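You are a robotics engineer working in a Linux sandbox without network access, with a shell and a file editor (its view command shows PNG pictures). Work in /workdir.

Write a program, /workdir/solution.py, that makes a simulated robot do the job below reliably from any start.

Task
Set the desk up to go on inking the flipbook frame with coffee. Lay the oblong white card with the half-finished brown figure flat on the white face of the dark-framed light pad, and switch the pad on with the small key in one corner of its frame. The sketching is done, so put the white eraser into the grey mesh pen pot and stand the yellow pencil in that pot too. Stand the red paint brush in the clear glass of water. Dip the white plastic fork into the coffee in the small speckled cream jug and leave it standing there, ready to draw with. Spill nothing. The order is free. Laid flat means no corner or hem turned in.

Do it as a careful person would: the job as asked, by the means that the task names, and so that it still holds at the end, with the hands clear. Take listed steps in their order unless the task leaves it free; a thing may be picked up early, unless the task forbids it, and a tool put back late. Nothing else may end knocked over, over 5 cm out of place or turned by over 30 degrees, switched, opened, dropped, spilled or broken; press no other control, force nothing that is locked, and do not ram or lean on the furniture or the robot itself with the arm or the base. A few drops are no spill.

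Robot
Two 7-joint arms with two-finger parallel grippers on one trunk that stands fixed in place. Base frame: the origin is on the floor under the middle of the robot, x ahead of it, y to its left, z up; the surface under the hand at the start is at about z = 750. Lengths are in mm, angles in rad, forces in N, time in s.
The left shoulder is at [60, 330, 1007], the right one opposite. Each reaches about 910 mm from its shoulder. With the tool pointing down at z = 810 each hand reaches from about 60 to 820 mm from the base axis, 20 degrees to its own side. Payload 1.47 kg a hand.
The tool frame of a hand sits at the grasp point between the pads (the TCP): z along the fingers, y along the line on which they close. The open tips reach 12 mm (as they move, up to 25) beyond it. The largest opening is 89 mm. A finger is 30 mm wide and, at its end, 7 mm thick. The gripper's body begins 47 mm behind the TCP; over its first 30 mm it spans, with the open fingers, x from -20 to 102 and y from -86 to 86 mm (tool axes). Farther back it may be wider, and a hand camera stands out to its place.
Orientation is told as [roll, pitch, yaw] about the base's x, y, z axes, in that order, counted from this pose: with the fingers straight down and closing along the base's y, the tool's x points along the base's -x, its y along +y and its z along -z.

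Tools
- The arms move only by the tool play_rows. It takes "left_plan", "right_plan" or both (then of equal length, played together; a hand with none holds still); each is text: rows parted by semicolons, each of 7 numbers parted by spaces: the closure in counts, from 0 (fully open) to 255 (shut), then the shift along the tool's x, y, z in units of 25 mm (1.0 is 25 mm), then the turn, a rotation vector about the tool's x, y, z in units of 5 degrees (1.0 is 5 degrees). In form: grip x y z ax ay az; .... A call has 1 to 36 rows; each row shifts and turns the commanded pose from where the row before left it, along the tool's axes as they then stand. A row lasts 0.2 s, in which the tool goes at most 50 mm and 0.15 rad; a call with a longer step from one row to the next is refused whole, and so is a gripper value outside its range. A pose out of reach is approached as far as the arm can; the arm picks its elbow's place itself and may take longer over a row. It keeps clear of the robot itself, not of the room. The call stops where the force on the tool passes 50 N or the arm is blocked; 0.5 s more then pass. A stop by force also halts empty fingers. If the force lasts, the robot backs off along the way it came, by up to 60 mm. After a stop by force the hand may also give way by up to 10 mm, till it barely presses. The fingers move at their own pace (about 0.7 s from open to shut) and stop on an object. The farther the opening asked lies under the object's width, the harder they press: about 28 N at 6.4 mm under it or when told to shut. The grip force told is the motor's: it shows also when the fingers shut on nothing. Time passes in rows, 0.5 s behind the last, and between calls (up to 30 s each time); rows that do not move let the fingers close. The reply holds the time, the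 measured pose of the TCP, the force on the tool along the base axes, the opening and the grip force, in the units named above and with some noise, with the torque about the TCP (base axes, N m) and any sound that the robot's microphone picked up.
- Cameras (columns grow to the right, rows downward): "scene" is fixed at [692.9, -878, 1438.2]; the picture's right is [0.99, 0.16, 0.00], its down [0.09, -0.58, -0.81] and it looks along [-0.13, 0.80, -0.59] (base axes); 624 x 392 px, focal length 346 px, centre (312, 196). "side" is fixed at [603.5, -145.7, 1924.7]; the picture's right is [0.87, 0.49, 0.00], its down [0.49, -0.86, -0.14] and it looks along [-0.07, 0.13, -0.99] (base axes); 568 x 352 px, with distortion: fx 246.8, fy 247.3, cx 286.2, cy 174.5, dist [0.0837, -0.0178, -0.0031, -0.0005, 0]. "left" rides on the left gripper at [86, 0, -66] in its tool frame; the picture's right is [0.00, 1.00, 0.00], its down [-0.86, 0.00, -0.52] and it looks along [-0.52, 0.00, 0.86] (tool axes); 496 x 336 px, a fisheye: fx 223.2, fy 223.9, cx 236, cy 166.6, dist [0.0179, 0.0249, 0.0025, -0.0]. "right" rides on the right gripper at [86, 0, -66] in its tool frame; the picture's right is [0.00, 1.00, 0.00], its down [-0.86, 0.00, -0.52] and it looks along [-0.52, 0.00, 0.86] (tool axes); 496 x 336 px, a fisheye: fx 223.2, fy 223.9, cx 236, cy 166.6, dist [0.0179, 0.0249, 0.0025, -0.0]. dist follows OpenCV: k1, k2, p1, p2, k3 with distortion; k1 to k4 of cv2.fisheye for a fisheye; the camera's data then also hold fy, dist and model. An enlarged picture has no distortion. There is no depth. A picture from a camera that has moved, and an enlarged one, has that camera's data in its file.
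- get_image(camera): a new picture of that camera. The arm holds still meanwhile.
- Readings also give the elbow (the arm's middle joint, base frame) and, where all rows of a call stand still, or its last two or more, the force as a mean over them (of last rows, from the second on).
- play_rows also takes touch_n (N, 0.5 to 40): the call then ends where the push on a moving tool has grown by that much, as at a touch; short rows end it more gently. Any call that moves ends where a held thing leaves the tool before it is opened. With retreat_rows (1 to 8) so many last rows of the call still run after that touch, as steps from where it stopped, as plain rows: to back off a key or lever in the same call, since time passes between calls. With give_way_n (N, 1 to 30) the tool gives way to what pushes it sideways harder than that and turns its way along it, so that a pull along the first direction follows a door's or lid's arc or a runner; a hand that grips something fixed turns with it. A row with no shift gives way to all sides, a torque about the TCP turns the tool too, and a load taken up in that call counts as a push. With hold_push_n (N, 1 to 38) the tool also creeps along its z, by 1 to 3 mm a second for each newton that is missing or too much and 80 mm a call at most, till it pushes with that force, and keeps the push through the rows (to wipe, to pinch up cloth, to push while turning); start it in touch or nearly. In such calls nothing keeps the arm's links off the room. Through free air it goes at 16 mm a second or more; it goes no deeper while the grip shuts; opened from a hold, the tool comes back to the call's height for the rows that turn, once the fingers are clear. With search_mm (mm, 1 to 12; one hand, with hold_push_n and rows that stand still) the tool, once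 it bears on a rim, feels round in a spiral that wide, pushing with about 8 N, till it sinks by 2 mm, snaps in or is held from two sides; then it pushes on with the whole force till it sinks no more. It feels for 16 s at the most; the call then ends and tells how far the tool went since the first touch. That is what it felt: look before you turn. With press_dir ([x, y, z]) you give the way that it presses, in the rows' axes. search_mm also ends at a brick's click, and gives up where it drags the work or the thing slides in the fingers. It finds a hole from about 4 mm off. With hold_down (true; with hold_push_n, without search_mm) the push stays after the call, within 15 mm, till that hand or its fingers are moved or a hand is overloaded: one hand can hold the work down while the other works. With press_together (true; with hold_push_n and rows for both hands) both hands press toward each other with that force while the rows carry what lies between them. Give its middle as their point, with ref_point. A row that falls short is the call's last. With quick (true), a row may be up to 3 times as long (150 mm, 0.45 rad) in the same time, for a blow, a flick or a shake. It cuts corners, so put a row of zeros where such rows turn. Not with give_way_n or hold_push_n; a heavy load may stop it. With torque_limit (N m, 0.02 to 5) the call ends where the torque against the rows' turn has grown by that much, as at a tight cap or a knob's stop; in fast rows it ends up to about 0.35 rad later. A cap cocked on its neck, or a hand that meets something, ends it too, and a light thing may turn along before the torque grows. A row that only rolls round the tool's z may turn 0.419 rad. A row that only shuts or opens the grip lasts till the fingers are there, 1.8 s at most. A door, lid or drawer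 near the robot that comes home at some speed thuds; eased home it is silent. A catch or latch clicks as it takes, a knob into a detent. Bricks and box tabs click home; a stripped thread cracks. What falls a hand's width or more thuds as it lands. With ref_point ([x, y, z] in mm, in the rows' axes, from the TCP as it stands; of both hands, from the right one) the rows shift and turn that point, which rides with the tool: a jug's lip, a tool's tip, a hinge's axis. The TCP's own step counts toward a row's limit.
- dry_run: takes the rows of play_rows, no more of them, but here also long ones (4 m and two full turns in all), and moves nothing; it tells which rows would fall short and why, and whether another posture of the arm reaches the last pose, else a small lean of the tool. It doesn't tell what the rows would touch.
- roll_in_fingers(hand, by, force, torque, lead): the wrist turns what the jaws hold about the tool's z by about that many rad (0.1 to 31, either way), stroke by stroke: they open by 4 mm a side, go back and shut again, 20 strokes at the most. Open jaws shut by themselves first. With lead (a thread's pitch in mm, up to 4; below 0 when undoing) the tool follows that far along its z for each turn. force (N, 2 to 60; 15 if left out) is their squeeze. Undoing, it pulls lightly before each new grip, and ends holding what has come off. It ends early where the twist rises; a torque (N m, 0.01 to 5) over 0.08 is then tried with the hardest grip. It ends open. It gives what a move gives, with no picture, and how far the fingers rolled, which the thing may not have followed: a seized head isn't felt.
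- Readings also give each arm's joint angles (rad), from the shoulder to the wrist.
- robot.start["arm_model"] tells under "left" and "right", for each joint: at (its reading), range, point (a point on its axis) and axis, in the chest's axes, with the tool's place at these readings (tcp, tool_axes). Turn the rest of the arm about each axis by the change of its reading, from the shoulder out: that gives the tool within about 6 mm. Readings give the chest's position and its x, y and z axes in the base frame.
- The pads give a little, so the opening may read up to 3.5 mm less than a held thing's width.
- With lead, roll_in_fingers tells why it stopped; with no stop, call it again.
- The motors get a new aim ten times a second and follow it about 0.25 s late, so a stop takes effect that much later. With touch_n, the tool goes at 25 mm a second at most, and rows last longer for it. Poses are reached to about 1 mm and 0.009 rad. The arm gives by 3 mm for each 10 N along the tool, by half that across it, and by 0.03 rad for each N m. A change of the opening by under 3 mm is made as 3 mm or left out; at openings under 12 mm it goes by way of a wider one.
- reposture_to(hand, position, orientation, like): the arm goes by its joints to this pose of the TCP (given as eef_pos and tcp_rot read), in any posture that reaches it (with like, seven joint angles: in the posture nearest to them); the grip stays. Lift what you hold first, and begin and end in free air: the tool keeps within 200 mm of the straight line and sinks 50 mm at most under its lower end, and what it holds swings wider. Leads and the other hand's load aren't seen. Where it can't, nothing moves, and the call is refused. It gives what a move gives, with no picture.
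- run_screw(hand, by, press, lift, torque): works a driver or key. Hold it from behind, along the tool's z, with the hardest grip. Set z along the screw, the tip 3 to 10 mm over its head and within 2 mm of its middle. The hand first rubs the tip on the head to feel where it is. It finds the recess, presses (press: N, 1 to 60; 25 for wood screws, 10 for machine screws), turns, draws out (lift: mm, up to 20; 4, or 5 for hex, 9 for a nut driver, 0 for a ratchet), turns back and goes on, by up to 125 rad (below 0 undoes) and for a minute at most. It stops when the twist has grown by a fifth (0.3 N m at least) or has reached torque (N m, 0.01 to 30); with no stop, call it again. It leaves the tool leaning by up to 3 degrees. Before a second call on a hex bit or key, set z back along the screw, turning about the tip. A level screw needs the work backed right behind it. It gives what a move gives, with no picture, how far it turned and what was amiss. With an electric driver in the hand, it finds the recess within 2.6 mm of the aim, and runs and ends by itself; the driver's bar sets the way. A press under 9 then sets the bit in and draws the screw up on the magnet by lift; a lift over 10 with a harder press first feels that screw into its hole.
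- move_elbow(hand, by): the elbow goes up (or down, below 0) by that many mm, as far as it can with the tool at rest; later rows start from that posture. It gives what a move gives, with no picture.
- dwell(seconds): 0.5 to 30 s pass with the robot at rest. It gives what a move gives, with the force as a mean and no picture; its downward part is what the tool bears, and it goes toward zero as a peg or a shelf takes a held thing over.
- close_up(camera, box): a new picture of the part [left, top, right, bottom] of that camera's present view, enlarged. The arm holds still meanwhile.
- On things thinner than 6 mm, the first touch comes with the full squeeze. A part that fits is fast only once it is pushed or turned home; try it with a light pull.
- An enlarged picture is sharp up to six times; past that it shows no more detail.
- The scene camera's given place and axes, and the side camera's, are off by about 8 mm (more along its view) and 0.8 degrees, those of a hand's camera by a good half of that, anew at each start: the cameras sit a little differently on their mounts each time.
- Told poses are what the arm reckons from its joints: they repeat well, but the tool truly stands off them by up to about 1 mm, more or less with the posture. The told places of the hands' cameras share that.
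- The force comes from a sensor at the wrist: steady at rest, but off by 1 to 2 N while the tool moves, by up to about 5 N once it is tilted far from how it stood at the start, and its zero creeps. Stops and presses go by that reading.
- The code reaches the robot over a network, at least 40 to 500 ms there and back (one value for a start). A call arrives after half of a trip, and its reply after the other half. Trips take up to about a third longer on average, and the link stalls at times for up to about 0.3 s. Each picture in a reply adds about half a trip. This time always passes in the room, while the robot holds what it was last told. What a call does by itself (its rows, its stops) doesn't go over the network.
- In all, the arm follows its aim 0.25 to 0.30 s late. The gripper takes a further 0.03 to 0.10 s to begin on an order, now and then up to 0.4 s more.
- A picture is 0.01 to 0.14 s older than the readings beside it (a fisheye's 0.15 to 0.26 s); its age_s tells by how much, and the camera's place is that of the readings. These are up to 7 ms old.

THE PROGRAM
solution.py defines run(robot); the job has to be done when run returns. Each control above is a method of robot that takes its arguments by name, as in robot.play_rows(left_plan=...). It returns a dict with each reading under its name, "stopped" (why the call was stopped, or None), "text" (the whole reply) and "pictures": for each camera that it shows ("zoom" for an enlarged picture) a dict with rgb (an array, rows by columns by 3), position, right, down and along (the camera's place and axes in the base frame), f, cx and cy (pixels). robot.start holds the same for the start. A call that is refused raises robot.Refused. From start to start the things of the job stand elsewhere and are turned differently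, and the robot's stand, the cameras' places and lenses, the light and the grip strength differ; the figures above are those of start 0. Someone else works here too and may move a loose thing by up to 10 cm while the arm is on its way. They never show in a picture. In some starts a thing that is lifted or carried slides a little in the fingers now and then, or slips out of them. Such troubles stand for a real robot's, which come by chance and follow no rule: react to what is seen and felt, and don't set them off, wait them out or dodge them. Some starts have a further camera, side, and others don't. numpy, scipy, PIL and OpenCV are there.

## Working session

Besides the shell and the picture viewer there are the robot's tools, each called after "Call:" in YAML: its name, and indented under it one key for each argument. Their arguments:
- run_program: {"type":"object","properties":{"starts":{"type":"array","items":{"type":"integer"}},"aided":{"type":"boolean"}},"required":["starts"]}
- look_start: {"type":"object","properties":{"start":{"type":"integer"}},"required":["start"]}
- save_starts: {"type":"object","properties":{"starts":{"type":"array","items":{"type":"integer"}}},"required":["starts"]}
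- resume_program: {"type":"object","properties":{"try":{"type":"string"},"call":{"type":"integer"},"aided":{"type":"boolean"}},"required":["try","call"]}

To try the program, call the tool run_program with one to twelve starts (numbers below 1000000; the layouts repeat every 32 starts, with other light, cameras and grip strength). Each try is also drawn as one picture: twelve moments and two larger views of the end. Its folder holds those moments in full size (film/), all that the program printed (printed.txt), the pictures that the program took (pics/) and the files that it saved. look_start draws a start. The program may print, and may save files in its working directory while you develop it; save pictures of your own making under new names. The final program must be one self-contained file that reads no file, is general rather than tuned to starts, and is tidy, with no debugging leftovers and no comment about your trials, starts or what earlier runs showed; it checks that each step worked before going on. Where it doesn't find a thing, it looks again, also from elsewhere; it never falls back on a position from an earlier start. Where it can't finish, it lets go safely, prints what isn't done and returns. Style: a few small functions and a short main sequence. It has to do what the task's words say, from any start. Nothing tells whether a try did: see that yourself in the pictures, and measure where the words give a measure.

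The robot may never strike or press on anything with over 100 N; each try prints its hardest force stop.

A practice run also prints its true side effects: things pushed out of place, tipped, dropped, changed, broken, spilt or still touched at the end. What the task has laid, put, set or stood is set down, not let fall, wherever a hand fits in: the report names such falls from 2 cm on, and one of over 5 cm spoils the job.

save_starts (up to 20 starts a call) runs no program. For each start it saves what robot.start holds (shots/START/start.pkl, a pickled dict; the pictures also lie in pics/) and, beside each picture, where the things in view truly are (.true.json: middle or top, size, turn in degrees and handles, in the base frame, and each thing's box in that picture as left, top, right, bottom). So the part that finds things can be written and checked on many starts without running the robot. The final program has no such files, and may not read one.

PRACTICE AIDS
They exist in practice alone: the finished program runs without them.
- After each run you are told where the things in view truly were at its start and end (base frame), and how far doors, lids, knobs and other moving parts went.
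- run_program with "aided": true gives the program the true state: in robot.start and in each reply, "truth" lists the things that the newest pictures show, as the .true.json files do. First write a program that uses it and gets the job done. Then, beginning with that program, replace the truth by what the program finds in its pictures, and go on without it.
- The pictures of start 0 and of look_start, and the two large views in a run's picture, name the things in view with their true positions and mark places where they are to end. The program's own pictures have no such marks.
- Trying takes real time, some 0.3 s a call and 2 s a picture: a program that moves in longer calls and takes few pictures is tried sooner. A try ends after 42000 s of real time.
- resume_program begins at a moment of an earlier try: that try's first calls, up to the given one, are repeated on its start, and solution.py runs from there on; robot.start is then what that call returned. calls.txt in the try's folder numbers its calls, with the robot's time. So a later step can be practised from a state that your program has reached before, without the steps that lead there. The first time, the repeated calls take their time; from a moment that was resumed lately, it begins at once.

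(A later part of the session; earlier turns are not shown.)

```bash
cd /workdir && cat src/30_find.py src/40_arm.py
```

```text
# ---------------------------------------------------------------- finding things
# In this part a place on the desk is a complex number, x + iy.

def path(*corners, count=48):
    """Evenly spaced points along straight lines through the corners."""
    run = np.concatenate([[0], np.cumsum(np.abs(np.diff(corners)))])
    return np.interp(np.linspace(0, run[-1], count + 1), run, np.array(corners, complex))


def mirrored(*corners):
    return path(*corners, *np.conj(corners[::-1]), corners[0], count=72)


def both_sides(height, *corners):
    """Cues for an outline whose left and right side must each show."""
    return [("edge", height, path(*side, count=36)) for side in (corners, np.conj(corners))]


def oblong(length, width):
    return mirrored(complex(-length, width) / 2, complex(length, width) / 2)


def circle(radius, count=40):
    return radius * np.exp(2j * np.pi * np.arange(count + 1) / count)


COLOURS = {  # ranges of brightness, of red over green and of green over blue (in per cent)
    "white": [(115, 256), (-12, 10), (-12, 7)],
    "grey": [(62, 190), (-14, 9), (-14, 6)],
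    "dim": [(0, 140), (-40, 25), (-40, 25)],
    "dark": [(0, 90), (-40, 25), (-40, 25)],
    "cream": [(60, 256), (-3, 12), (5, 22)],
    "yellow": [(35, 256), (8, 35), (30, 100)],
    "red": [(15, 256), (22, 100), (-12, 14)],
}
JUG_RIM = mirrored(*circle(25.5)[1:14], -18 + 19j, -32 + 2j)
APPEARANCE = {  # for each way to lie: what shows, at which height, along which line of the thing's own frame
    PAD: [[("white", 9, oblong(190, 126)), ("edge", 9, oblong(202, 136)), ("dim", 9, oblong(216, 160))]],
    CARD: [[("white", 0, oblong(135, 80)), ("edge", 0, oblong(151, 95)), ("ink", 0, path(-15j, 15j))]],
    NAPKIN: [[("white", 0, oblong(114, 114)), *[("edge", 0, path(65 - 65j, 65 + 65j) * 1j ** n) for n in range(4)]]],
    POT: [[("grey", 4, circle(28)), ("grey", 98, circle(38.5)), ("edge", 98, circle(40)), ("edge", 4, circle(40))]],
    GLASS: [[("dim", 10, circle(30)), ("dim", 92, circle(38)), ("edge", 92, circle(38.5)), ("edge", 10, circle(37))]],
    JUG: [[("cream", 79, np.append(0.92 * JUG_RIM, path(26, 52, count=24))),
           ("edge", 80, JUG_RIM), ("edge", 80, 0.85 * JUG_RIM), ("edge", 25, circle(30))]],
    ERASER: [[("plain", 11, oblong(38, 8)), *both_sides(11, -25, -25 + 10j, 25 + 10j, 25)],
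             [("plain", 20, path(-19, 19)), *both_sides(20, -25 + 6j, 25 + 6j),
              ("edge", 20, path(-25 - 4j, -25 + 4j)), ("edge", 20, path(25 - 4j, 25 + 4j))]],
    PENCIL: [[("yellow", 4, path(-87, 70)), ("edge", 4, mirrored(-87 + 4j, 69 + 4j)),
              ("edge", 4, mirrored(70 + 3.5j, 84 + 1j))]],
    BRUSH: [[("red", 4, path(-93, 50)), ("edge", 4, mirrored(-93 + 2j, 10 + 4j, 49 + 3j)),
             ("not red", 4, path(56, 84)), ("edge", 4, mirrored(52 + 3j, 76 + 2.5j, 86 + 2j))]],
    FORK: [[("white", 5, path(-75, 40)), *both_sides(5, -76, -70 + 7.5j, 14 + 4.5j, 32 + 11j, 60 + 10.5j, 75 + 9j)]],
}
LEAST_LIKENESS = {PAD: 0.35, CARD: 0.3, NAPKIN: 0.35, POT: 0.15, GLASS: 0.08, JUG: 0.12,
                  ERASER: 0.35, PENCIL: 0.25, BRUSH: 0.25, FORK: 0.25}


def layers_of(colours, cell):
    """Maps that tell where each colour shows. Edges are complex: their strength, with twice their direction."""
    soft = cv2.GaussianBlur(colours, None, 0.8 / cell)
    red, green, blue = cv2.split(soft)
    scale = 100 / (cv2.max(cv2.max(red, green), blue) + 10)
    shades = cv2.merge([(red + green + blue) / 3, (red - green) * scale, (green - blue) * scale])
    layers = {name: cv2.inRange(shades, *np.array(ranges, float).T.copy()) / np.float32(255)
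              for name, ranges in COLOURS.items()}
    slopes = [cv2.Sobel(channel, -1, 0, 1) - 1j * cv2.Sobel(channel, -1, 1, 0) for channel in cv2.split(np.sqrt(soft))]
    layers["edge"] = sum(slope ** 2 for slope in slopes) / (sum(np.abs(slope) ** 2 for slope in slopes) + 5)
    layers["not red"] = 1 - cv2.dilate(layers["red"], None)
    layers["plain"] = layers["white"] * (1 - np.abs(layers["edge"]))
    warmth, patch = shades[..., 1] + shades[..., 2], (round(15 / cell),) * 2
    on_paper = cv2.blur(layers["white"], patch) > 0.6
    ink = np.clip((warmth - cv2.blur(warmth, patch) - 2) / 4, 0.25, 1) * on_paper
    layers["ink"] = cv2.dilate(ink, np.ones(patch))
    return layers


class Sight:
    """What some views show of a part of the desk, as plans at any height."""

    def __init__(self, views, grid):
        self.views, self.grid, self.plans = views, grid, {}

    def plan(self, height):
        """The views' layers, blended so that near cameras count most."""
        if height not in self.plans:
            points, sums, total = self.grid.points(height), {}, 1e-9
            for view in self.views:
                colours, seen = view.sample(points)
                weight = (seen * (400 / np.linalg.norm(points - view.pose[:3, 3], axis=2)) ** 8).astype(np.float32)
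                total = total + weight
                for name, layer in {**layers_of(colours, self.grid.cell), "seen": 1}.items():
                    sums[name] = sums.get(name, 0) + weight * layer
            self.plans[height] = {name: layer / total for name, layer in sums.items()}
        return self.plans[height]

    def values(self, name, height, places):
        layer = self.plan(height)[name]
        cells = ((places - complex(*self.grid.low)) / self.grid.cell).astype(np.complex64)[..., None].view(np.float32)
        found = cv2.remap(layer[..., None].view(np.float32), cells, None, cv2.INTER_LINEAR)
        return found.view(layer.dtype).reshape(places.shape)

    def likeness(self, cues, spots, yaw):
        """From 0 to 1: how well the cues fit at each of some spots. A part of each may be hidden."""
        score = 1
        for name, height, line in cues:
            line = (line * np.exp(1j * yaw)).astype(np.complex64)
            places, way = spots.astype(np.complex64)[:, None] + (line[1:] + line[:-1]) / 2, np.diff(line)
            values = self.values(name, height, places)
            fit = (values * way.conj() / way).real if name == "edge" else values
            score = score * np.maximum(fit.mean(1), 0) / np.maximum(self.values("seen", height, places).mean(1), 0.7)
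        return score

    def best_fit(self, cues, spots, yaws):
        """(likeness, spot, yaw) of the best among all the spots and yaws."""
        parts = np.array_split(spots, len(spots) // 5000 + 1)
        scores = np.array([np.concatenate([self.likeness(cues, part, yaw) for part in parts]) for yaw in yaws])
        yaw, spot = np.unravel_index(scores.argmax(), scores.shape)
        return scores.max(), spots[spot], yaws[yaw]

    def find(self, thing, region, base=0.0):
        """(likeness, pose) where a thing fits best with its middle in a region of the grid, lying `base` high."""
        best, stride = (0.0, None), round(3.5 / self.grid.cell)
        places, region = (self.grid.x + 1j * self.grid.y)[::stride, ::stride], region[::stride, ::stride]
        steps = np.arange(-3, 4)
        for cues, way_round in product(APPEARANCE[thing], (0, np.pi)):
            cues = [(name, height + base, line) for name, height, line in cues]
            tinted = cv2.dilate(self.plan(cues[0][1])[cues[0][0]], None)[::stride, ::stride] > 0.25
            spots = places[region & (tinted | (thing in VESSELS))]
            if not len(spots):
                continue
            yaw_step = np.pi if thing in (POT, GLASS) else 0.3 if thing is JUG else 9 / thing.length
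            score, spot, yaw = self.best_fit(cues, spots, way_round + np.arange(0, np.pi, yaw_step))
            for size in (2.0, 1.0, 0.4):
                nearby = spot + size * np.add.outer(steps, 1j * steps).ravel()
                score, spot, yaw = self.best_fit(cues, nearby, yaw + steps * size / thing.length)
            if score > best[0]:
                best = score, flat_pose((spot.real, spot.imag), yaw)
        return best

    def front_edge(self):
        """The x at which the floor gives way to the dark top of the desk."""
        darkness = self.plan(0)["dark"].mean(0)
        return float(self.grid.x[0, ndimage.gaussian_filter1d(darkness, 2, order=1).argmax()])


def brightness(view, place, line, height):
    """Grey values along a line in a thing's frame."""
    points = apply(place, np.stack([line.real, line.imag, np.full(line.shape, height)], -1))
    return view.sample(points[None])[0][0].mean(1)


def shows_pad_lit(view, pad, clicked):
    """Whether the face outshines the frame. An overexposed picture can't tell, so the key's click decides."""
    face = np.percentile(brightness(view, pad, oblong(190, 126), PAD.height), 40)
    frame = np.percentile(brightness(view, pad, oblong(218, 159), PAD.height), 30)
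    return face > (min(4.6 * frame, 248) if clicked else 5.2 * frame)


def under_eraser(view, centre):
    """The spots of the pot's floor that the eraser covers, from the pot's centre; none if it isn't in there."""
    spots = np.outer(np.sqrt(np.linspace(0, 1, 30)), circle(POT.mouth - 3)).ravel()
    floor = brightness(view, flat_pose(centre, 0), spots, 15)
    white = floor > 1.4 * np.percentile(floor, 40)
    return spots[white & (white.mean() > 0.05)]


def standing_stick(view, thing, centre):
    """Where a stick's top is, from its vessel's centre, if its colour runs from the floor up past the rim."""
    vessel, colour = HOME[thing], APPEARANCE[thing][0][0][0]
    lines = []
    for rim, foot in product(circle(1, 120), (0, *circle(0.4, 6), *circle(0.85, 16)[3:14])):
        low, high = (on_desk(centre[:2] + (spot.real, spot.imag), height) for spot, height in
                     ((rim * foot * vessel.mouth, vessel.floor), (rim * (vessel.mouth - 3), vessel.height)))
        rise = high - low
        lines.append(low + np.outer(np.linspace(0.35, 0.95, 30) * thing.length / np.linalg.norm(rise), rise))
    lines, tinted = np.array(lines), layers_of(view.rgb, 0.8)[colour]
    fits = cv2.remap(tinted, view.pixels(lines).astype(np.float32), None, cv2.INTER_LINEAR).mean(1) > 0.8
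    return lines[fits, -1].mean(0) - centre if fits.any() else None


# ---------------------------------------------------------------- moving an arm

@dataclass(eq=False)
class Option:
    """One way for the tool to do something, as poses with straight moves between them."""
    penalty: float
    way: list
    detail: object = None
    sequel: list = ()  # further poses, for which the arm takes a new posture


class Arm:
    """One arm with its gripper and camera. `desk` knows what stands in its way."""

    def __init__(self, desk, side):
        self.desk, self.side = desk, side
        self.opening = FULL_OPENING
        self.camera_error, self.camera_gain = np.eye(4), np.ones(3)
        self.aim = self.pose
        self.missed = np.zeros((0, 7))  # postures that the arm did not get to

    def read(self, name):
        return np.array(self.desk.readings[f"{self.side}_{name}"], float)

    @property
    def pose(self):
        axes = Rotation.from_euler("xyz", self.read("tcp_rot")).as_matrix() @ turn(1, np.pi)
        return pose_of(axes, self.read("eef_pos"))

    @property
    def joints(self):
        return self.read("joint angles")

    @property
    def parked(self):
        return np.append(PARKED[:6], self.joints[6])

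    @property
    def holds_something(self):
        return self.opening == 0 and self.read("grip_width") > 0.5

    @property
    def other(self):
        return next(arm for arm in self.desk.arms if arm is not self)

    def posture_for(self, way, opening):
        """(cost, joints): the best posture at the start of a way from which the tool can follow it, or None."""
        posts = self.desk.posts()

        def postures(pose, width=opening):
            return free_postures(self.side, tuple(pose.flat), width, self.desk.edge, posts)

        if not all(len(postures(pose)[0]) for pose in way):
            return None
        first, cost = postures(way[0], FULL_OPENING)
        joints, cost = first, cost + 2 * (cdist(first, self.missed) < 0.6).sum(1)
        for pose in filled_in(way, 70, 0.3)[1:]:
            ahead, cost_ahead = postures(pose)
            jump = cdist(joints, ahead)
            smooth = jump.min(1, initial=np.inf) < 0.65
            if not smooth.any():
                return None
            nearest = jump.argmin(1)[smooth]
            first, joints, cost = first[smooth], ahead[nearest], np.maximum(cost[smooth], cost_ahead[nearest])
            cost = cost + 0.5 * jump.min(1)[smooth] ** 2
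        best = np.argmin(cost + 0.05 * np.abs(first - self.joints).sum(1))
        return cost[best], first[best]

    def rising(self, joints):
        """The change of a posture that lifts the whole hand by 1 mm."""
        wrist, tcp = forward(self.side, joints + 1e-3 * np.eye(8, 7))[2:4]
        places = np.hstack([wrist, tcp])
        return np.linalg.pinv((places[:7] - places[7]).T / 1e-3, rcond=0.03) @ np.tile(UP, 2)

    def postures_around(self, near, far, spread, rng):
        """Random postures close to `near`: lifted a little, and on the way to `far`."""
        ahead, lift, loose = rng.random((3, 150, 1))
        postures = near + 0.5 * ahead ** 2 * (far - near) + 200 * lift * self.rising(near)
        return np.clip(postures + loose * rng.normal(0, spread, postures.shape), JOINT_LOW + 0.1, JOINT_HIGH - 0.1)

    def route(self, start, goal):
        """Postures to pass on the way to `goal`. Away from both ends the arm has to gain room, by `growth` a rad."""
        rng = np.random.default_rng(0)
        tip = (0, 0, 70, 90) if self.holds_something else (0, 0, 15, 20)
        around = np.vstack([hand_balls(self.opening), tip]), self.desk.edge, self.desk.posts(), self.other.joints
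        ends = clearance(self.side, np.array([start, goal]), *around)

        def free(first, second, growth):
            postures = first + np.linspace(0, 1, 28)[:, None, None] * (second - first)
            room = clearance(self.side, postures.reshape(-1, 7), *around).reshape(postures.shape[:2])
            wanted = [end - 3 + growth * np.abs(postures - q)[..., :6].max(2) for end, q in zip(ends, (start, goal))]
            return ((room > np.minimum(np.minimum(*wanted), 32)) & (postures[..., 3] > ELBOW_STRAIGHT + 0.1)).all(0)

        if free(start, goal, 50).all():
            return [goal]
        for growth, spread in product((50, 15), (0.15, 0.4, 0.8, 1.5)):
            out, back = self.postures_around(start, goal, spread, rng), self.postures_around(goal, start, spread, rng)
            out, back = out[free(start, out, growth)], back[free(back, goal, growth)]
            if len(out) and len(back):
                out, back = rng.choice(out, round(600 * spread)), rng.choice(back, round(600 * spread))
                routes = [[a, b, goal] for a, b, good in zip(out, back, free(out, back, growth)) if good]
                if routes:
                    return min(routes, key=lambda route: np.linalg.norm(np.diff([start, *route], axis=0), axis=1).sum())
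        raise Failed(f"the {self.side} arm has no free way")

    def reposture(self, goal, splits=2):
        """Move by the joints; a stretch that the robot refuses is halved."""
        *_, tcp, axes = forward(self.side, goal)
        angles = Rotation.from_matrix(axes @ turn(1, np.pi)).as_euler("xyz")
        try:
            reply = self.desk.call("reposture_to", hand=self.side, position=tcp.tolist(),
                                   orientation=angles.tolist(), like=goal.tolist())
        except Failed:
            if not splits:
                raise
            self.reposture((self.joints + goal) / 2, splits - 1)
            self.reposture(goal, splits - 1)
            return
        self.aim = self.pose
        if reply["stopped"]:
            raise Failed(reply["stopped"])

    def swing(self, goal):
        """Go to a posture through free air, if need be by way of the parking posture."""
        try:
            route = self.route(self.joints, goal)
        except Failed:
            route = self.route(self.joints, self.parked) + self.route(self.parked, goal)
        try:
            for stop in route:
                self.reposture(stop)
        except Failed:
            self.missed = np.vstack([self.missed, goal])
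            raise

    def take_posture_for(self, way, opening):
        """Swing to the start of a way with a load. If that fails in every posture, swing back."""
        before = self.joints
        for _ in range(4):
            with suppress(Failed):
                return self.swing(self.posture_for(way, opening)[1])
        self.swing(before)
        raise Failed(f"the {self.side} arm does not get there with its load")

    def travel(self, goal):
        """Go to a posture, with the other arm out of the way, and open the hand there."""
        self.other.park()
        self.swing(goal)
        if self.opening < FULL_OPENING:
            self.move(opening=FULL_OPENING)

    def park(self):
        if np.abs(self.parked - self.joints).max() > 0.3:
            self.swing(self.parked)

    def rows(self, way, step, angle_step=0.12):
        grip = round(255 * (1 - self.opening / FULL_OPENING))
        way, rows = filled_in([self.aim, *way], step, angle_step), []
        for before, after in zip(way, way[1:]):
            change = np.linalg.inv(before) @ after
            spin = Rotation.from_matrix(change[:3, :3]).as_rotvec() / (5 * DEG)
            rows.append(" ".join([str(grip)] + [f"{v:.4f}" for v in (*change[:3, 3] / 25, *spin)]))
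        return rows

    def can_follow(self, way, opening):
        """Ask the robot. It goes by the fingers as they stand, so they are narrowed if its own body is too near."""
        plan = {f"{self.side}_plan": ";".join(self.rows(way, 100, 0.5)[:36])}
        verdict = self.desk.call("dry_run", **plan)["text"]
        if "robot's body" in verdict:
            self.move(opening=opening)
            verdict = self.desk.call("dry_run", **plan)["text"]
        return "every row is in reach" in verdict

    def move(self, *way, step=25.0, opening=None, **feeling):
        """Move straight through the poses, `step` mm a row. Tells whether a touch ended the move."""
        self.opening = self.opening if opening is None else opening
        way = way or [self.aim]
        rows = self.rows(way, step)
        for first in range(0, len(rows), 36):
            plan = {f"{self.side}_plan": ";".join(rows[first:first + 36])}
            stopped = self.desk.call("play_rows", **plan, **feeling)["stopped"]
            if stopped:
                self.aim = self.pose
                if "as much as was asked" not in stopped:
                    raise Failed(stopped)
                return True
        self.aim = way[-1]
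        if not feeling and np.linalg.norm(self.pose[:3, 3] - self.aim[:3, 3]) > 10:
            self.aim = self.pose
            raise Failed(f"the {self.side} hand fell short of its aim")
        return False

    def settle(self, depth):
        """Edge down by at most `depth` until the tool bears lightly on something."""
        self.desk.call("dwell", seconds=0.5)
        free = self.read("wrist_force")[2]
        for pose in steps_between(self.aim, shifted(self.aim, -depth * UP), 0.8):
            self.move(pose)
            if self.read("wrist_force")[2] > free + 1.2:
                return

    def let_go(self):
        """Set down what the hand still holds, and lift it clear of the desk."""
        if self.holds_something:
            self.move(shifted(self.aim, (DESK_Z + 15 - self.aim[2, 3]) * UP), step=4, touch_n=3)
            self.move(opening=self.read("grip_width") + 8)
        if self.aim[2, 3] < DESK_Z + 140:
            self.move(shifted(self.aim, (DESK_Z + 150 - self.aim[2, 3]) * UP), step=5, touch_n=8)
```

```bash
cd /workdir && cat src/50_desk.py src/60_tools.py
```

```text
# ---------------------------------------------------------------- the desk as the robot knows it

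SURVEY = [(400, 60, -60), (600, 40, -30), (600, 380, 10), (400, 430, 80)]  # x, y and heading of the left camera
NOTICEABLE = 16.0  # a thing seen this far from its last place has been moved


class Desk:
    """The robot, and where it last saw each thing."""

    def __init__(self, robot):
        self.robot, self.readings = robot, dict(robot.start)
        self.arms = [Arm(self, "left"), Arm(self, "right")]
        self.places, self.edge = {}, STAND_FRONT
        self.lifted, self.stowed, self.tops, self.doubted = set(), set(), {}, {}
        self.covered, self.key_clicked = np.zeros(0), False

    def call(self, name, **arguments):
        try:
            reply = getattr(self.robot, name)(**arguments)
        except self.robot.Refused as refusal:
            raise Failed(str(refusal)) from refusal
        self.readings.update(reply)
        return reply

    def posts(self):
        """Upright cylinders (x, y, radius, foot, top) that the arms keep out of."""
        posts = set()
        for thing, vessel in HOME.items():
            if vessel in self.places:
                (x, y, _), handle = apply(self.places[vessel], [(0, 0, 0), (vessel.length / 2 - 16, 0, 0)])
                top = DESK_Z + vessel.height
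                posts |= {(x, y, vessel.width / 2 + 4, 0, top), (*handle[:2], 18, 0, top)}
                if thing in self.stowed:
                    lean = self.tops.get(thing)
                    x, y, spread = (x, y, 0.45) if lean is None else (x + lean[0], y + lean[1], 0.2)
                    posts.add((x, y, spread * thing.length, top + 10, DESK_Z + 0.92 * thing.length))
        if PAD in self.places:
            x, y = self.places[PAD][:2, 3]
            posts |= {(x + 225, y + 280, 110, 0, 1500), (x + 230, y - 980, 135, 0, 1160)}  # copy stand and fan
        return tuple(posts)

    def plan(self, options, opening):
        """(arm, first posture, option) for the cheapest option that an arm can follow, or None."""
        least, best = np.inf, None
        for option, arm in product(sorted(options, key=lambda option: option.penalty), self.arms):
            if least < option.penalty + 0.5:
                break
            found = [arm.posture_for(way, opening) for way in (option.way, option.sequel) if way]
            cost = option.penalty + max(part[0] if part else np.inf for part in found)
            if cost < least:
                least, best = cost, (arm, found[0][1], option)
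        return best

    def approach(self, options, opening):
        """Bring an arm to the start of the best option that the robot confirms; gives arm and option."""
        for _ in range(6):
            found = self.plan(options, opening)
            if not found:
                break
            arm, joints, option = found
            with suppress(Failed):
                arm.travel(joints)
                if len(option.way) == 1 or arm.can_follow(option.way, opening):
                    return arm, option
            options.remove(option)
            for other in options:  # those that share poses with it are likely to fail as well
                other.penalty += 0.2 * sum(map(np.allclose, other.way, option.way))
        raise Failed("no arm can get there")

    def look(self, arm, box=None):
        """A picture from a hand's camera once it is at rest, enlarged if a box is given."""
        self.call("dwell", seconds=0.5)
        if box:
            return View(self.call("close_up", camera=arm.side, box=box)["pictures"]["zoom"], arm)
        return View(self.call("get_image", camera=arm.side)["pictures"][arm.side], arm)

    def look_at(self, target, distance=260):
        """A close view down at a point, past the fingers."""
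        sight = np.linalg.inv(pose_of(turn(1, -17 * DEG), CAMERA_IN_TOOL[:3, 3]))
        options = []
        for slant, roll in product(np.arange(4) * 15 * DEG, np.arange(8) * 45 * DEG):
            axes = leaning(bearing(outward(target)), slant) @ turn(2, roll)
            options.append(Option(3 * slant, [pose_of(axes, target, (0, 0, distance)) @ sight]))
        return self.look(self.approach(options, FULL_OPENING)[0], [124, 0, 348, 224])

    def survey(self):
        """Views of the whole desk from above."""
        views = []
        for (arm, sign), (x, y, yaw) in product(zip(self.arms, (1, -1)), SURVEY):
            camera = pose_of(leaning(sign * yaw * DEG, 5 * DEG) @ turn(2, np.pi / 2), on_desk((x, sign * y), 400))
            posture = arm.posture_for([camera @ np.linalg.inv(CAMERA_IN_TOOL)], FULL_OPENING)
            if posture:
                arm.travel(posture[1])
                views.append(self.look(arm))
        return Sight(views, Grid(*WORKSPACE, 2.0))

    def support(self, point):
        """How high above the desk a thing lies at a point."""
        on_pad = PAD in self.places and PAD.distance_to(apply(np.linalg.inv(self.places[PAD]), point[:3])) < 0
        return PAD.height * on_pad

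    def room_for(self, thing, grid):
        """Mask of where a thing's middle can be: on the desk, and not inside a vessel."""
        room = (grid.x > self.edge - 5) & (grid.x < self.edge + 720)
        for vessel in ({*VESSELS} & {*self.places}) - {thing}:
            room &= grid.distance(self.places[vessel]) > (50 if thing in VESSELS else 20)
        return room

    def guess(self, thing, sight, ruled_out=()):
        """Note the place in a survey that looks most like a thing."""
        room = self.room_for(thing, sight.grid)
        for place in ruled_out:
            room &= sight.grid.distance(place) > 50
        likeness, place = sight.find(thing, room)
        if likeness > 0.1 * LEAST_LIKENESS[thing]:
            self.places[thing] = spun(place, np.pi * (thing.either_end and place[1, 0] > 0))

    def spot(self, thing, view, trust=0.0):
        """A thing's pose, if a view shows it near its last place. With `trust`, less will do at that very place."""
        last, reach = self.places[thing], 130
        grid = Grid.around(last[:, 3], reach + 0.6 * thing.length, 1.0)
        room = self.room_for(thing, grid) & (grid.distance(last) < reach)
        likeness, place = Sight([view], grid).find(thing, room, 0 if thing is PAD else self.support(last[:, 3]))
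        if place is None or thing in HOME and gap_to_posts(apply(place, thing.outline), self.posts()).min() < -20:
            return None
        place = spun(place, np.pi * (thing.either_end and place[:, 0] @ last[:, 0] < 0))
        unmoved = thing.shift_between(place, last) < NOTICEABLE
        return place if likeness > (1 - trust * unmoved) * LEAST_LIKENESS[thing] else None

    def locate(self, thing):
        """A close view of a thing. If it is not where it was, the whole desk is searched for it."""
        ruled_out = []
        for attempt in range(5):
            if thing in self.places:
                last = self.places[thing]
                distance = 330 if thing is PAD else 200 + max(thing.height, 50)
                view = self.look_at(on_desk(last[:, 3], thing.height), distance + 20 * attempt)
                seen = self.spot(thing, view)
                if seen is not None:
                    self.places[thing] = seen
                    if np.linalg.norm((seen - last)[:, 3]) < 30:
                        return view
                    continue
                ruled_out.append(last)
            if len(ruled_out) > 2:
                self.places[thing] = ruled_out[1]  # the arms still keep off its likeliest place
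                break
            self.guess(thing, self.survey(), ruled_out[1:])
        raise NotFound(f"the {thing.name} was not found")

    def confirm(self, thing, arm):
        """A last look at a thing that the hand is about to touch. Gives its pose as this look shows it.

        A doubt is raised once for each place: if a look from above then finds the thing unmoved, that counts.
        """
        last, view = self.places[thing], self.look(arm)
        seen = self.spot(thing, view, trust=0.7)
        if seen is not None and thing.shift_between(seen, last) < NOTICEABLE:
            return seen
        in_sight = all(view.overlooks(apply(last, 0.8 * thing.outline + rise * UP)) for rise in (0, thing.height))
        if in_sight and thing.shift_between(self.doubted.get(thing, np.eye(4)), last) > NOTICEABLE:
            self.doubted[thing] = last
            raise Failed(f"the {thing.name} is no longer where it was")
        return last

    def take_stock(self):
        """Calibrate the hands' cameras, and learn where the desk begins and where each thing is."""
        first = [self.look(arm) for arm in self.arms]
        sight = self.survey()
        for arm in self.arms:
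            views = [view for view in first + sight.views if view.arm is arm]
            arm.camera_error, arm.camera_gain = mount_error(views), white_balance(views)
        self.edge = sight.front_edge()
        for thing in THINGS:
            self.guess(thing, sight)
        for vessel in VESSELS:
            self.locate(vessel)

    def gaps(self, thing, places, others):
        """For each of some places of a thing, its gap to the nearest of the other things."""
        points = np.array([apply(place, thing.outline) for place in places])
        return np.min([np.full(len(places), np.inf)]
                      + [other.distance_to(apply(np.linalg.inv(self.places[other]), points)).min(1)
                         for other in ({*others} & {*self.places}) - {thing, *self.stowed}], axis=0)


# ---------------------------------------------------------------- putting the tools away

HOVER = 55.0
LOW, HIGH = 25.0, 125.0  # lifts that clear what lies on the desk, and what stands on it
FINGER_ROOM = 22.0
OFF_CENTRE = 0.55  # where a stick's tip is set down, as a share of its vessel's radius


def grasp_on(along, tilt, yaw=0.0):
    """The tool's pose in a thing's frame: leaning along it, with the fingers' lowest edge on the desk."""
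    return pose_of(leaning(yaw, tilt), np.array([along, 0, 0]), (-FINGER_HALF_WIDTH, 0, FINGER_REACH))


def on_tip(thing, tip, yaw, lean):
    """A thing's pose when it stands on its tip and leans away from a heading."""
    return pose_of(turn(2, yaw) @ turn(1, np.pi / 2 - lean), tip, (thing.length / 2, 0, thing.height / 2))


def way_in(thing, grasp, centre, yaw, aside=0.0):
    """Tool poses over a thing's vessel, down in it, with the thing leant on the rim, and drawn back."""
    vessel = HOME[thing]
    if thing is ERASER:
        return [pose_of(leaning(yaw, 0), on_desk(centre, vessel.height + rise)) for rise in (90, 30)]
    depth, off_centre = vessel.height - vessel.floor, OFF_CENTRE * vessel.mouth
    foot = on_desk(centre, vessel.floor) + off_centre * heading(yaw + aside)
    slant = np.arctan2(off_centre * np.cos(aside), depth)
    to_rim = off_centre * np.cos(aside) + np.sqrt((vessel.mouth - 5) ** 2 - (off_centre * np.sin(aside)) ** 2)
    leant = on_tip(thing, foot, yaw, np.arctan2(to_rim, depth)) @ grasp
    return [on_tip(thing, on_desk(centre, vessel.height + 25) - 25 * np.tan(slant) * heading(yaw), yaw, slant) @ grasp,
            on_tip(thing, foot, yaw, slant) @ grasp, leant, shifted(leant, -55 * leant[:3, 2])]


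def swings_clear(desk, thing, way):
    """Whether a held thing, led through some poses of its own, keeps off the vessels and what stands in them."""
    points = np.array([apply(pose, thing.outline[::3]) for pose in filled_in(way, 30, 0.2)])
    room = gap_to_posts(points, desk.posts()).min(1)
    return room.min() > min(room[0] - 2, 15)


def fall_risk(desk, thing, way):
    """How badly a held thing could fall on its way: from how high, and whether it might skid off the desk."""
    poses = np.array(filled_in(way, 25))
    height, depth = poses[:, 2, 3] - DESK_Z, poses[:, 0, 3] - desk.edge
    skid = height * (1.5 if thing is ERASER else 0.6 + 0.4 * np.cos(bearing(poses[:, :, 0].T)))
    return ((height / 900) ** 2 + np.clip(skid + 30 - depth, 0, 200) / 600).sum()


def carrying_ways(thing, tool, over):
    """Poses between a grasp and the place over a vessel: lifted, carried level, and raised upright."""
    across = (over - tool)[:3, 3] * [1, 1, 0]
    stages = (LOW, 0, 0.2), (LOW, 0, 0.6), (LOW, 0.3, 0.7), (LOW, 0.6, 0.8), (HIGH, 0, 0.4)
    for (lift, level, upright), detour in product(stages, (0, 100 * heading(0))):
        lifted = shifted(tool, lift * UP)
        yield lifted, shifted(lifted, level * across + detour), shifted(over, (upright - 1) * across + 0.7 * detour)
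    if thing is ERASER:  # it is short enough to be turned upright low down, and to rise only beside the pot
        for side in map(heading, np.arange(8) * 45 * DEG):
            yield shifted(tool, LOW * UP), shifted(over, 95 * side - 100 * UP), shifted(over, 68 * side)


def stow_options(desk, thing, place):
    """Ways to grasp a thing by its rear end and stand it in its vessel, best leaning where it is in nothing's way.

    A stick leans away from the hand, or toward it if that spares the arm a stretch.
    """
    options, vessel = [], desk.places[HOME[thing]]
    tilts, yaws = np.array([60, 50] if thing is ERASER else [55, 42, 28, 14]) * DEG, np.arange(12) * 30 * DEG
    room = desk.gaps(HOME[thing], [shifted(vessel, -60 * heading(yaw)) for yaw in yaws], (*VESSELS, CARD))
    rolls, axis = (0,) if thing is ERASER else (0, np.pi), thing.height / 2 * UP
    for flip, tilt, (yaw, gap), roll in product(range(1 + thing.either_end), tilts, zip(yaws, room), rolls):
        lying, grasp = spun(place, flip * np.pi), grasp_on(thing.grip_at, tilt)
        tool, grasp = lying @ grasp, pose_of(turn(0, roll), axis, axis) @ grasp
        inward, twist = way_in(thing, grasp, vessel[:, 3], yaw), abs(wrap(yaw + roll - bearing(lying[:, 0])))
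        penalty = 0.5 * (twist + roll) + 3 * (tilts[0] - tilt) + max(70 - gap, 0) / 25
        for carry in carrying_ways(thing, tool, inward[0]):
            own_way = [*carry, inward[0]] @ np.linalg.inv(grasp)
            if swings_clear(desk, thing, own_way):
                way = [shifted(tool, HOVER * UP), tool, *carry, *inward]
                options.append(Option(penalty + fall_risk(desk, thing, own_way), way, (grasp, yaw)))
    return options


def shift_options(desk, thing, target, grasps):
    """Ways to carry a thing to another place, low over the desk if nothing is in the way."""
    lying = desk.places[thing]
    for lift in (LOW, HIGH):
        way = [shifted(place, rise * UP) for place, rise in
               ((lying, HOVER), (lying, 0), (lying, lift), (target, lift), (target, 0), (target, HOVER))]
        if swings_clear(desk, thing, way[1:5]):
            return [Option(penalty + lift / 100, list(way @ grasp), target) for penalty, grasp in grasps]
    return []


def rake_options(desk, thing):
    """Ways to reach over a stick with open fingers and draw it, or one end of it, along the desk."""
    place, options = desk.places[thing], []
    for side, end, pull in product((1, -1), (0, 1, -1), (110, 80, 55)):
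        away, pivot = side * place[:3, 1], np.array([-0.3 * end * thing.length, 0, 0])
        swung = place @ pose_of(turn(2, -side * end * np.arctan(pull / 130)), pivot, pivot)
        target = swung if end else shifted(place, (18 - pull) * away)
        if (away @ outward(place[:3, 3]) < 0 or target[0, 3] < desk.edge + 100
                or desk.gaps(thing, [target], [PAD])[0] < 0 or not swings_clear(desk, thing, [place, target])):
            continue
        for tilt, flip in product(np.arange(10, 60, 12) * DEG, (1, -1)):
            behind = pose_of(leaning(bearing(away), tilt) @ np.diag([flip, flip, 1]),
                             apply(place, (75 * end, side * (thing.width / 2 + 18), 0)),
                             (-flip * FINGER_HALF_WIDTH, 0, SPREAD_REACH))
            drawn = shifted(behind, -pull * away)
            way = [shifted(behind, HOVER * UP), behind, drawn, shifted(drawn, HOVER * UP + 15 * away)]
            options.append(Option(3 * tilt + abs(end) - pull / 50, way, target))
    return options


def check_held(arm, thing):
    if not 0.4 * thing.grip_width < arm.read("grip_width") < thing.width + 4:
        raise Failed(f"the {thing.name} is not in the fingers")


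def touch_down(desk, arm, tool, opening):
    """Lower the fingers until they rest lightly on what lies under them."""
    tool = shifted(tool, desk.support(apply(tool, (0, 0, FINGER_REACH))) * UP)
    arm.move(shifted(tool, 25 * UP), opening=opening, step=8)
    if not arm.move(shifted(tool, 4 * UP), step=4, touch_n=4):
        arm.settle(9)
    elif arm.pose[2, 3] > tool[2, 3] + 6:
        raise Failed("the fingers met something on their way down")


def pick_up(desk, arm, thing, tool):
    """Look once more from just above, feel for the desk and shut the fingers on the thing."""
    correction = desk.confirm(thing, arm) @ np.linalg.inv(desk.places[thing])
    touch_down(desk, arm, correction @ tool, thing.grip_width + FINGER_ROOM)
    arm.move(opening=0)
    check_held(arm, thing)
    desk.lifted.add(thing)


def put_down(arm, thing, tool):
    arm.move(shifted(tool, UP), step=3, touch_n=3)
    arm.move(opening=thing.grip_width + FINGER_ROOM)
    arm.move(shifted(arm.aim, HOVER * UP), step=15)


def ways_into_reach(desk, thing):
    """Ways to lay a thing on a free part of the desk, turned so that it can go to its vessel from there."""
    place, opening, grasps = desk.places[thing], thing.grip_width + FINGER_ROOM, []
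    for share, tilt, yaw in product(np.linspace(-0.36, 0.3, 6), np.array([5, 20, 35, 50]) * DEG, (0, np.pi)):
        grasp = tilt + 4 * abs(share), grasp_on(share * thing.length, tilt, yaw)
        if desk.plan(shift_options(desk, thing, place, [grasp]), opening):
            grasps.append(grasp)
    shoulder = SHOULDER["left" if desk.places[HOME[thing]][1, 3] > 0 else "right"]
    spots = [on_desk(spot) for spot in product(desk.edge + np.arange(130, 400, 65), np.arange(-520, 400, 65))]
    targets = [flat_pose(spot, bearing(spot - shoulder) + twist) for spot in spots for twist in (0, -0.8, 0.8)]
    free = [target for target, gap in zip(targets, desk.gaps(thing, targets, THINGS)) if gap > 35]
    for target in sorted(free, key=lambda target: thing.shift_between(target, place))[:60]:
        options = shift_options(desk, thing, target, grasps)
        if desk.plan(options, opening) and desk.plan(stow_options(desk, thing, target), opening):
            return options
    return []


def bring_within_reach(desk, thing):
    """Move a thing to a handier place: in the fingers if they can grasp it, else by raking it nearer."""
    options = ways_into_reach(desk, thing)
    if options:
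        arm, option = desk.approach(options, thing.grip_width + FINGER_ROOM)
        _, start, *carry, end, _ = option.way
        pick_up(desk, arm, thing, start)
        arm.move(*carry, step=15)
        put_down(arm, thing, end)
    else:
        arm, option = desk.approach(rake_options(desk, thing), SPREAD_OPENING)
        _, start, end, clear = option.way
        desk.confirm(thing, arm)
        touch_down(desk, arm, start, SPREAD_OPENING)
        arm.move(shifted(arm.aim, 1.5 * UP), shifted(arm.aim, 1.5 * UP + (end - start)[:3, 3]), step=4)
        arm.move(clear, step=10)
    desk.places[thing] = option.detail


def lift_off_card(desk, vessel):
    """Take a vessel that stands on the card by its wall and set it down just beside the card."""
    place, options = desk.places[vessel], []
    shifts = [step * heading(yaw) for step, yaw in product(range(10, 41, 5), np.arange(24) * 15 * DEG)]
    shift = shifts[np.minimum(desk.gaps(vessel, [shifted(place, shift) for shift in shifts], THINGS), 8).argmax()]
    for angle, flip in product(np.array([60, 90, 120, -60, -90, -120]) * DEG, (1, -1)):
        rim = (vessel.mouth + 2) * heading(angle) + vessel.height * UP
        over = place @ pose_of(edgewise(angle, 0, flip), rim + 35 * UP)
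        options.append(Option(0, [shifted(over, 40 * UP), over, shifted(over, shift)]))
    arm, option = desk.approach(options, FINGER_ROOM)
    grip = shifted(option.way[1], -30 * UP)
    desk.confirm(vessel, arm)
    arm.move(option.way[1], opening=FINGER_ROOM, step=8)
    if arm.move(grip, step=4, touch_n=3):
        raise Failed(f"the fingers met the rim of the {vessel.name}")
    arm.move(opening=0)
    arm.move(shifted(grip, 8 * UP), shifted(grip, shift + 8 * UP), step=3)
    put_down(arm, vessel, shifted(grip, shift - 2 * UP))
    desk.places[vessel] = shifted(place, shift)


def set_eraser_in(desk, arm, over):
    """Reach into the pot as far as the hand fits, so that the eraser all but stands on its floor."""
    desk.confirm(POT, arm)
    if not arm.move(shifted(over, -105 * UP), step=4, touch_n=3):
        arm.move(shifted(over, -116 * UP), step=1.5, touch_n=2)
    if over[2, 3] - arm.pose[2, 3] < 95:
        raise Failed("the eraser did not go down into the pot")
    arm.move(opening=arm.read("grip_width") + 4.5)
    arm.move(over, step=10)


def stand_in(desk, arm, thing, grasp, yaw):
    """Feel a stick's tip down to the vessel's floor, lean the stick on the rim and let go."""
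    def on_eraser(aside):
        foot = OFF_CENTRE * POT.mouth * np.exp(1j * (yaw + aside))
        return vessel is POT and (np.abs(desk.covered - foot) < 8).sum() > 3

    vessel = HOME[thing]
    desk.confirm(vessel, arm)
    for aside in sorted(np.array([0, 50, -50, 90, -90, 180]) * DEG, key=on_eraser)[:4]:
        over, down, leant, back = way_in(thing, grasp, desk.places[vessel][:, 3], yaw, aside)
        arm.move(over, step=15)
        if not arm.move(shifted(down, 12 * UP), step=4, touch_n=2.5):
            arm.move(shifted(down, -6 * UP), step=1.5, touch_n=2)
        rise = arm.pose[2, 3] - down[2, 3]
        if rise < 24:
            desk.confirm(vessel, arm)
            arm.move(shifted(leant, (rise + 1) * UP), step=4, touch_n=2.5)
            arm.move(opening=thing.grip_width + FINGER_ROOM)
            desk.stowed.add(thing)
            arm.move(shifted(arm.aim, (back - leant)[:3, 3]), step=10)
            return
    raise Failed(f"the {thing.name} did not go down into the {vessel.name}")


def carry_home(desk, thing):
    """Take a tool into its vessel. If it can't go in, it is laid back where it was."""
    arm, option = desk.approach(stow_options(desk, thing, desk.places[thing]), thing.grip_width + FINGER_ROOM)
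    (grasp, yaw), (_, tool, *carry, over) = option.detail, option.way[:6]
    pick_up(desk, arm, thing, tool)
    try:
        arm.move(*carry, over)
        check_held(arm, thing)
        if thing is ERASER:
            set_eraser_in(desk, arm, over)
        else:
            stand_in(desk, arm, thing, grasp, yaw)
    except Failed:
        if arm.holds_something:
            arm.move(over, *carry[::-1], step=15)
            put_down(arm, thing, tool)
        else:
            desk.places[thing] = flat_pose((arm.pose @ np.linalg.inv(grasp))[:, 3], yaw)
        raise


def is_home(desk, thing):
    """Look into a tool's vessel from above."""
    view = desk.locate(HOME[thing])
    centre = desk.places[HOME[thing]][:3, 3]
    if thing is ERASER:
        desk.covered = under_eraser(view, centre)
        return len(desk.covered) > 0
    desk.tops[thing] = standing_stick(view, thing, centre)
    return desk.tops[thing] is not None


def stow(desk, thing):
    """Put a tool into its vessel, unless it is seen there."""
    vessel = HOME[thing]
    for _ in range(5):
        if is_home(desk, thing) and thing in desk.lifted:
            desk.stowed.add(thing)
            return
        if desk.gaps(vessel, [desk.places[vessel]], [CARD])[0] < -1:
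            lift_off_card(desk, vessel)
            continue
        desk.locate(thing)
        desk.stowed.discard(thing)
        if desk.plan(stow_options(desk, thing, desk.places[thing]), thing.grip_width + FINGER_ROOM):
            carry_home(desk, thing)
        else:
            bring_within_reach(desk, thing)
    raise Failed(f"the {thing.name} does not come to stand in the {vessel.name}")
```

```bash
cd /workdir && cat src/70_card.py src/90_main.py
```

```text
# ---------------------------------------------------------------- the card and the light pad

OVERHANG = 30.0
PINCH_TILT = 51 * DEG
PINCH_OPENING = 48.0
CARD_FROM_TCP = 11.0  # along the fingers, where the pinched card begins


def slide_options(route, height):
    """Ways to press two fingertips on the card and lead it through some places."""
    options, away = [], 1 if route[-1][0, 1] > 0 else -1
    for tilt, flip, offset in product(np.array([6, 18, 32, -15, -30]) * DEG, (1, -1), (0, -35, 35)):
        axes = leaning(away * np.pi / 2, tilt) @ np.diag([flip, flip, 1])
        lowest = (-flip * np.sign(tilt) * FINGER_HALF_WIDTH, 0, SPREAD_REACH)
        fingers = pose_of(axes, np.array([offset, (8 if tilt > 0 else 30) * away, height]), lowest)
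        way = [place @ fingers for place in route]
        way = [shifted(way[0], HOVER * UP), *way, shifted(way[-1], HOVER * UP)]
        options.append(Option(2 * abs(tilt) + abs(offset) / 35, way))
    return options


def slide_card(desk, options):
    arm, option = desk.approach(options, SPREAD_OPENING)
    _, first, *rest, clear = option.way
    desk.confirm(CARD, arm)
    arm.move(shifted(first, 8 * UP), opening=SPREAD_OPENING, step=12)
    arm.move(shifted(first, -5 * UP), step=1.5, touch_n=2)
    arm.move(*rest, step=10, hold_push_n=4.5, press_dir=(-first[2, :3]).tolist())
    arm.move(clear, step=12)
    desk.places[CARD] = rest[-1] @ np.linalg.inv(first) @ desk.places[CARD]


def carry_options(desk, card):
    """Ways to pinch the card where it overhangs the desk, take it to the pad, lay it down and draw back."""
    options, pad, inward = [], desk.places[PAD], card[:3, 1] * np.sign(card[0, 1])
    near_edge = card[:3, 3] - inward * CARD.width / 2
    if near_edge[0] < STAND_FRONT + 25 and abs(near_edge[1]) < STAND_SIDE + 70:
        return []  # the robot's own stand leaves no room for the lower finger
    for flip, twist, offset in product((1, -1), np.array([0, 20, -20, 40, -40, 65, -65]) * DEG, (0, 45, -45)):
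        pinch = pose_of(edgewise(bearing(inward), PINCH_TILT, flip), near_edge,
                        (0, flip * PINCH_OPENING / 2, CARD_FROM_TCP))
        centre, yaw = apply(pad, (offset, 0, PAD.height)), bearing(pad[:, 1]) + twist
        axes, far_edge = edgewise(yaw, PINCH_TILT, flip), centre + (CARD.width / 2 - 6) * heading(yaw)
        landed = pose_of(axes, far_edge + 3 * UP, (0, 0, CARD_FROM_TCP + CARD.width))
        laid = pose_of(axes, far_edge - 82 * heading(yaw) + 11 * UP, (0, 0, FINGER_REACH))
        track = filled_in([card, flat_pose(centre, bearing(card[:, 0]) + yaw - bearing(inward))], 30)
        for rise in (20, 170) if desk.gaps(CARD, track, VESSELS).min() > 15 else (170,):
            laying = [shifted(landed, rise * UP), landed, laid, shifted(laid, -32 * heading(yaw) + 3 * UP)]
            taking = [shifted(pinch, ahead * inward + up * UP)
                      for ahead, up in ((48, 150), (-18, 70), (-18, 0), (0, 0), (30, (laying[0] - pinch)[2, 3]))]
            options.append(Option(1.5 * abs(twist) + abs(offset) / 70 + rise / 200, taking + laying, flip))
        options.append(Option(options[-1].penalty + 0.7, taking, flip, sequel=laying))
    return options


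def can_carry(desk, card):
    return bool(desk.plan(carry_options(desk, card), FINGER_ROOM))


def cheap_trails(spots, toll, ends, will_do):
    """Trails over neighbouring spots, from the first to an end that will do. Each shuns those before it."""
    apart = cdist(spots, spots)
    for _ in range(10):
        cost, before = dijkstra(apart * (apart < 35) * toll, indices=0, return_predecessors=True)
        ends = list(dropwhile(lambda end: not will_do(spots[end]), sorted(ends, key=cost.item)))
        if not ends or np.isinf(cost[ends[0]]):
            return
        trail = ends[:1]
        while trail[0]:
            trail.insert(0, before[trail[0]])
        yield spots[trail]
        toll = toll * (1 + (apart[trail[len(trail) // 3:]].min(0) < 60))


def routes_to_edge(desk):
    """Rows of places that lead the card past everything else to where it overhangs the desk and can be pinched."""
    def place(spot):
        return flat_pose(spot, np.copysign(np.pi / 2, card[1, 0]))

    card, pad, front = desk.places[CARD], desk.places[PAD][:2, 3], desk.edge + CARD.width / 2 - OVERHANG
    spots = np.array([card[:2, 3], *product(front + np.arange(0, 400, 15), pad[1] + np.arange(-915, 390, 15))])
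    for_hand = gap_to_posts(np.array([on_desk(spot, 140) for spot in spots]), ROBOT_POSTS + desk.posts()) - 50
    room = np.minimum(desk.gaps(CARD, [place(spot) for spot in spots], THINGS), for_hand)
    free = (room > 3) | (room > room[0] - 3) & (np.linalg.norm(spots - spots[0], axis=1) < 70)
    spots, room = spots[free], room[free]
    toll = 1 + (np.maximum(45 - room, 0) / 15) ** 3 + (spots[:, 0] < front + OVERHANG)
    ends = np.flatnonzero(spots[:, 0] == front)[::2]
    for trail in cheap_trails(spots, toll, ends, lambda spot: can_carry(desk, place(spot))):
        yield [card, *map(place, ndimage.gaussian_filter1d(trail, 0.8, axis=0)[2:-1:2]), place(trail[-1])]


def first_leg(desk, route, legs=3):
    """Ways to slide the card as far along a route as one go gets, if the other goes can do the rest."""
    for halt in range(len(route) - 1, 0, -1):
        options = slide_options(route[:halt + 1], 0)
        if desk.plan(options, SPREAD_OPENING):
            return (halt == len(route) - 1 or legs > 1 and first_leg(desk, route[halt:], legs - 1)) and options
    return None


def slide_toward_edge(desk):
    for route in routes_to_edge(desk):
        options = first_leg(desk, route)
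        if options:
            return slide_card(desk, options)
    raise Failed("there is no free way to slide the card to the desk's edge")


def carry_card(desk):
    arm, option = desk.approach(carry_options(desk, desk.places[CARD]), FINGER_ROOM)
    _, hover, before, pinch, lifted, over, landed, laid, back = *option.way, *option.sequel
    arm.move(hover)
    desk.confirm(CARD, arm)
    arm.move(shifted(before, 12 * UP), opening=PINCH_OPENING, step=12)
    arm.move(before, pinch, step=4, touch_n=3)
    arm.move(shifted(pinch, 8 * UP), opening=0, step=2)
    arm.move(lifted, step=15)
    if arm.read("grip_width") < 0.4:
        raise Failed("the card is not in the fingers")
    if option.sequel:
        arm.take_posture_for(option.sequel, FINGER_ROOM)
    arm.move(over, landed)
    arm.move(laid, step=6)
    lift = -7 * option.detail * laid[:3, 1]
    arm.move(shifted(laid, lift), opening=14, step=3)
    arm.move(shifted(back, lift - 5 * UP), step=5)
    arm.move(shifted(back, HOVER * UP), step=15)
    desk.places[CARD] = desk.places[PAD]


def card_on_pad(desk):
    """How far the card keeps inside the pad's white face, below 0 where it sticks out."""
    corners = apply(np.linalg.inv(desk.places[PAD]) @ desk.places[CARD], CARD.outline)
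    return -FACE.distance_to(corners).max()


def lay_card(desk):
    """Slide the card over the desk's edge, lift it onto the pad there and square it up on the face."""
    desk.locate(PAD)
    for _ in range(8):
        desk.locate(CARD)
        card, inside = desk.places[CARD], card_on_pad(desk)
        overhangs = abs(card[0, 3] - CARD.width / 2 + OVERHANG - desk.edge) < 7 and abs(card[0, 0]) < 0.15
        if inside > 9:
            return
        if inside > -80:
            square = spun(desk.places[PAD], np.pi * (card[:3, 0] @ desk.places[PAD][:3, 0] < 0))
            slide_card(desk, slide_options([card, square], PAD.height))
        elif overhangs and can_carry(desk, card):
            carry_card(desk)
        else:
            slide_toward_edge(desk)
    raise Failed("the card does not come to lie on the pad")


def press_key(desk, force):
    key, options = apply(desk.places[PAD], KEY_ON_PAD), []
    for yaw, tilt, flip in product(np.arange(-90, 91, 30) * DEG, np.array([15, 30, 45]) * DEG, (1, -1)):
        on_key = pose_of(edgewise(yaw, tilt, flip), key, (0, 4 * flip, FINGER_REACH))
        options.append(Option(2 * tilt, [shifted(on_key, 70 * UP), on_key]))
    arm, option = desk.approach(options, 0)
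    above, on_key = option.way
    arm.move(opening=0)
    arm.move(shifted(on_key, 6 * UP), step=15)
    arm.move(shifted(on_key, -(5 + force) * UP), step=1.5, touch_n=force)
    desk.key_clicked = "click" in desk.readings["text"]
    arm.move(above, step=15)


def switch_on(desk):
    """Press the key, each time a little harder, until the face glows."""
    forces = [8, 16, 26, 38]
    while not shows_pad_lit(desk.locate(PAD), desk.places[PAD], desk.key_clicked):
        if not forces:
            raise Failed("the pad does not light up")
        press_key(desk, forces.pop(0))


# ---------------------------------------------------------------- the job

def attempt(desk, step, *things):
    """Try a step a few times. Gives None once it has worked, else the reason why not."""
    reason = None
    for _ in range(5):
        try:
            return step(desk, *things)
        except NotFound as failure:
            return str(failure)
        except Failed as failure:
            reason = str(failure)
        print(f"Setback: {reason}")
        for arm in desk.arms:
            with suppress(Failed):
                arm.let_go()
    return reason


def work_through(desk):
    """Do each part of the job that is not seen to be done. Gives the parts left undone, with the reasons."""
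    def crowding(stick):
        neighbours = {*VESSELS} - {HOME[stick]}
        return desk.gaps(stick, [desk.places[stick]], neighbours)[0] if stick in desk.places else np.inf

    outcome = {"switching the pad on": attempt(desk, switch_on)}
    for thing in (ERASER, *sorted((PENCIL, FORK, BRUSH), key=crowding)):
        outcome[f"putting the {thing.name} into the {HOME[thing].name}"] = attempt(desk, stow, thing)
    outcome["laying the card on the pad"] = attempt(desk, lay_card)
    return {part: reason for part, reason in outcome.items() if reason}


def run(robot):
    desk = Desk(robot)
    attempt(desk, Desk.take_stock)
    work_through(desk)
    undone = work_through(desk)  # the second round checks that everything still holds
    for arm in desk.arms:
        with suppress(Failed):
            arm.park()
    for part, reason in undone.items():
        print(f"Not done: {part} ({reason}).")
```

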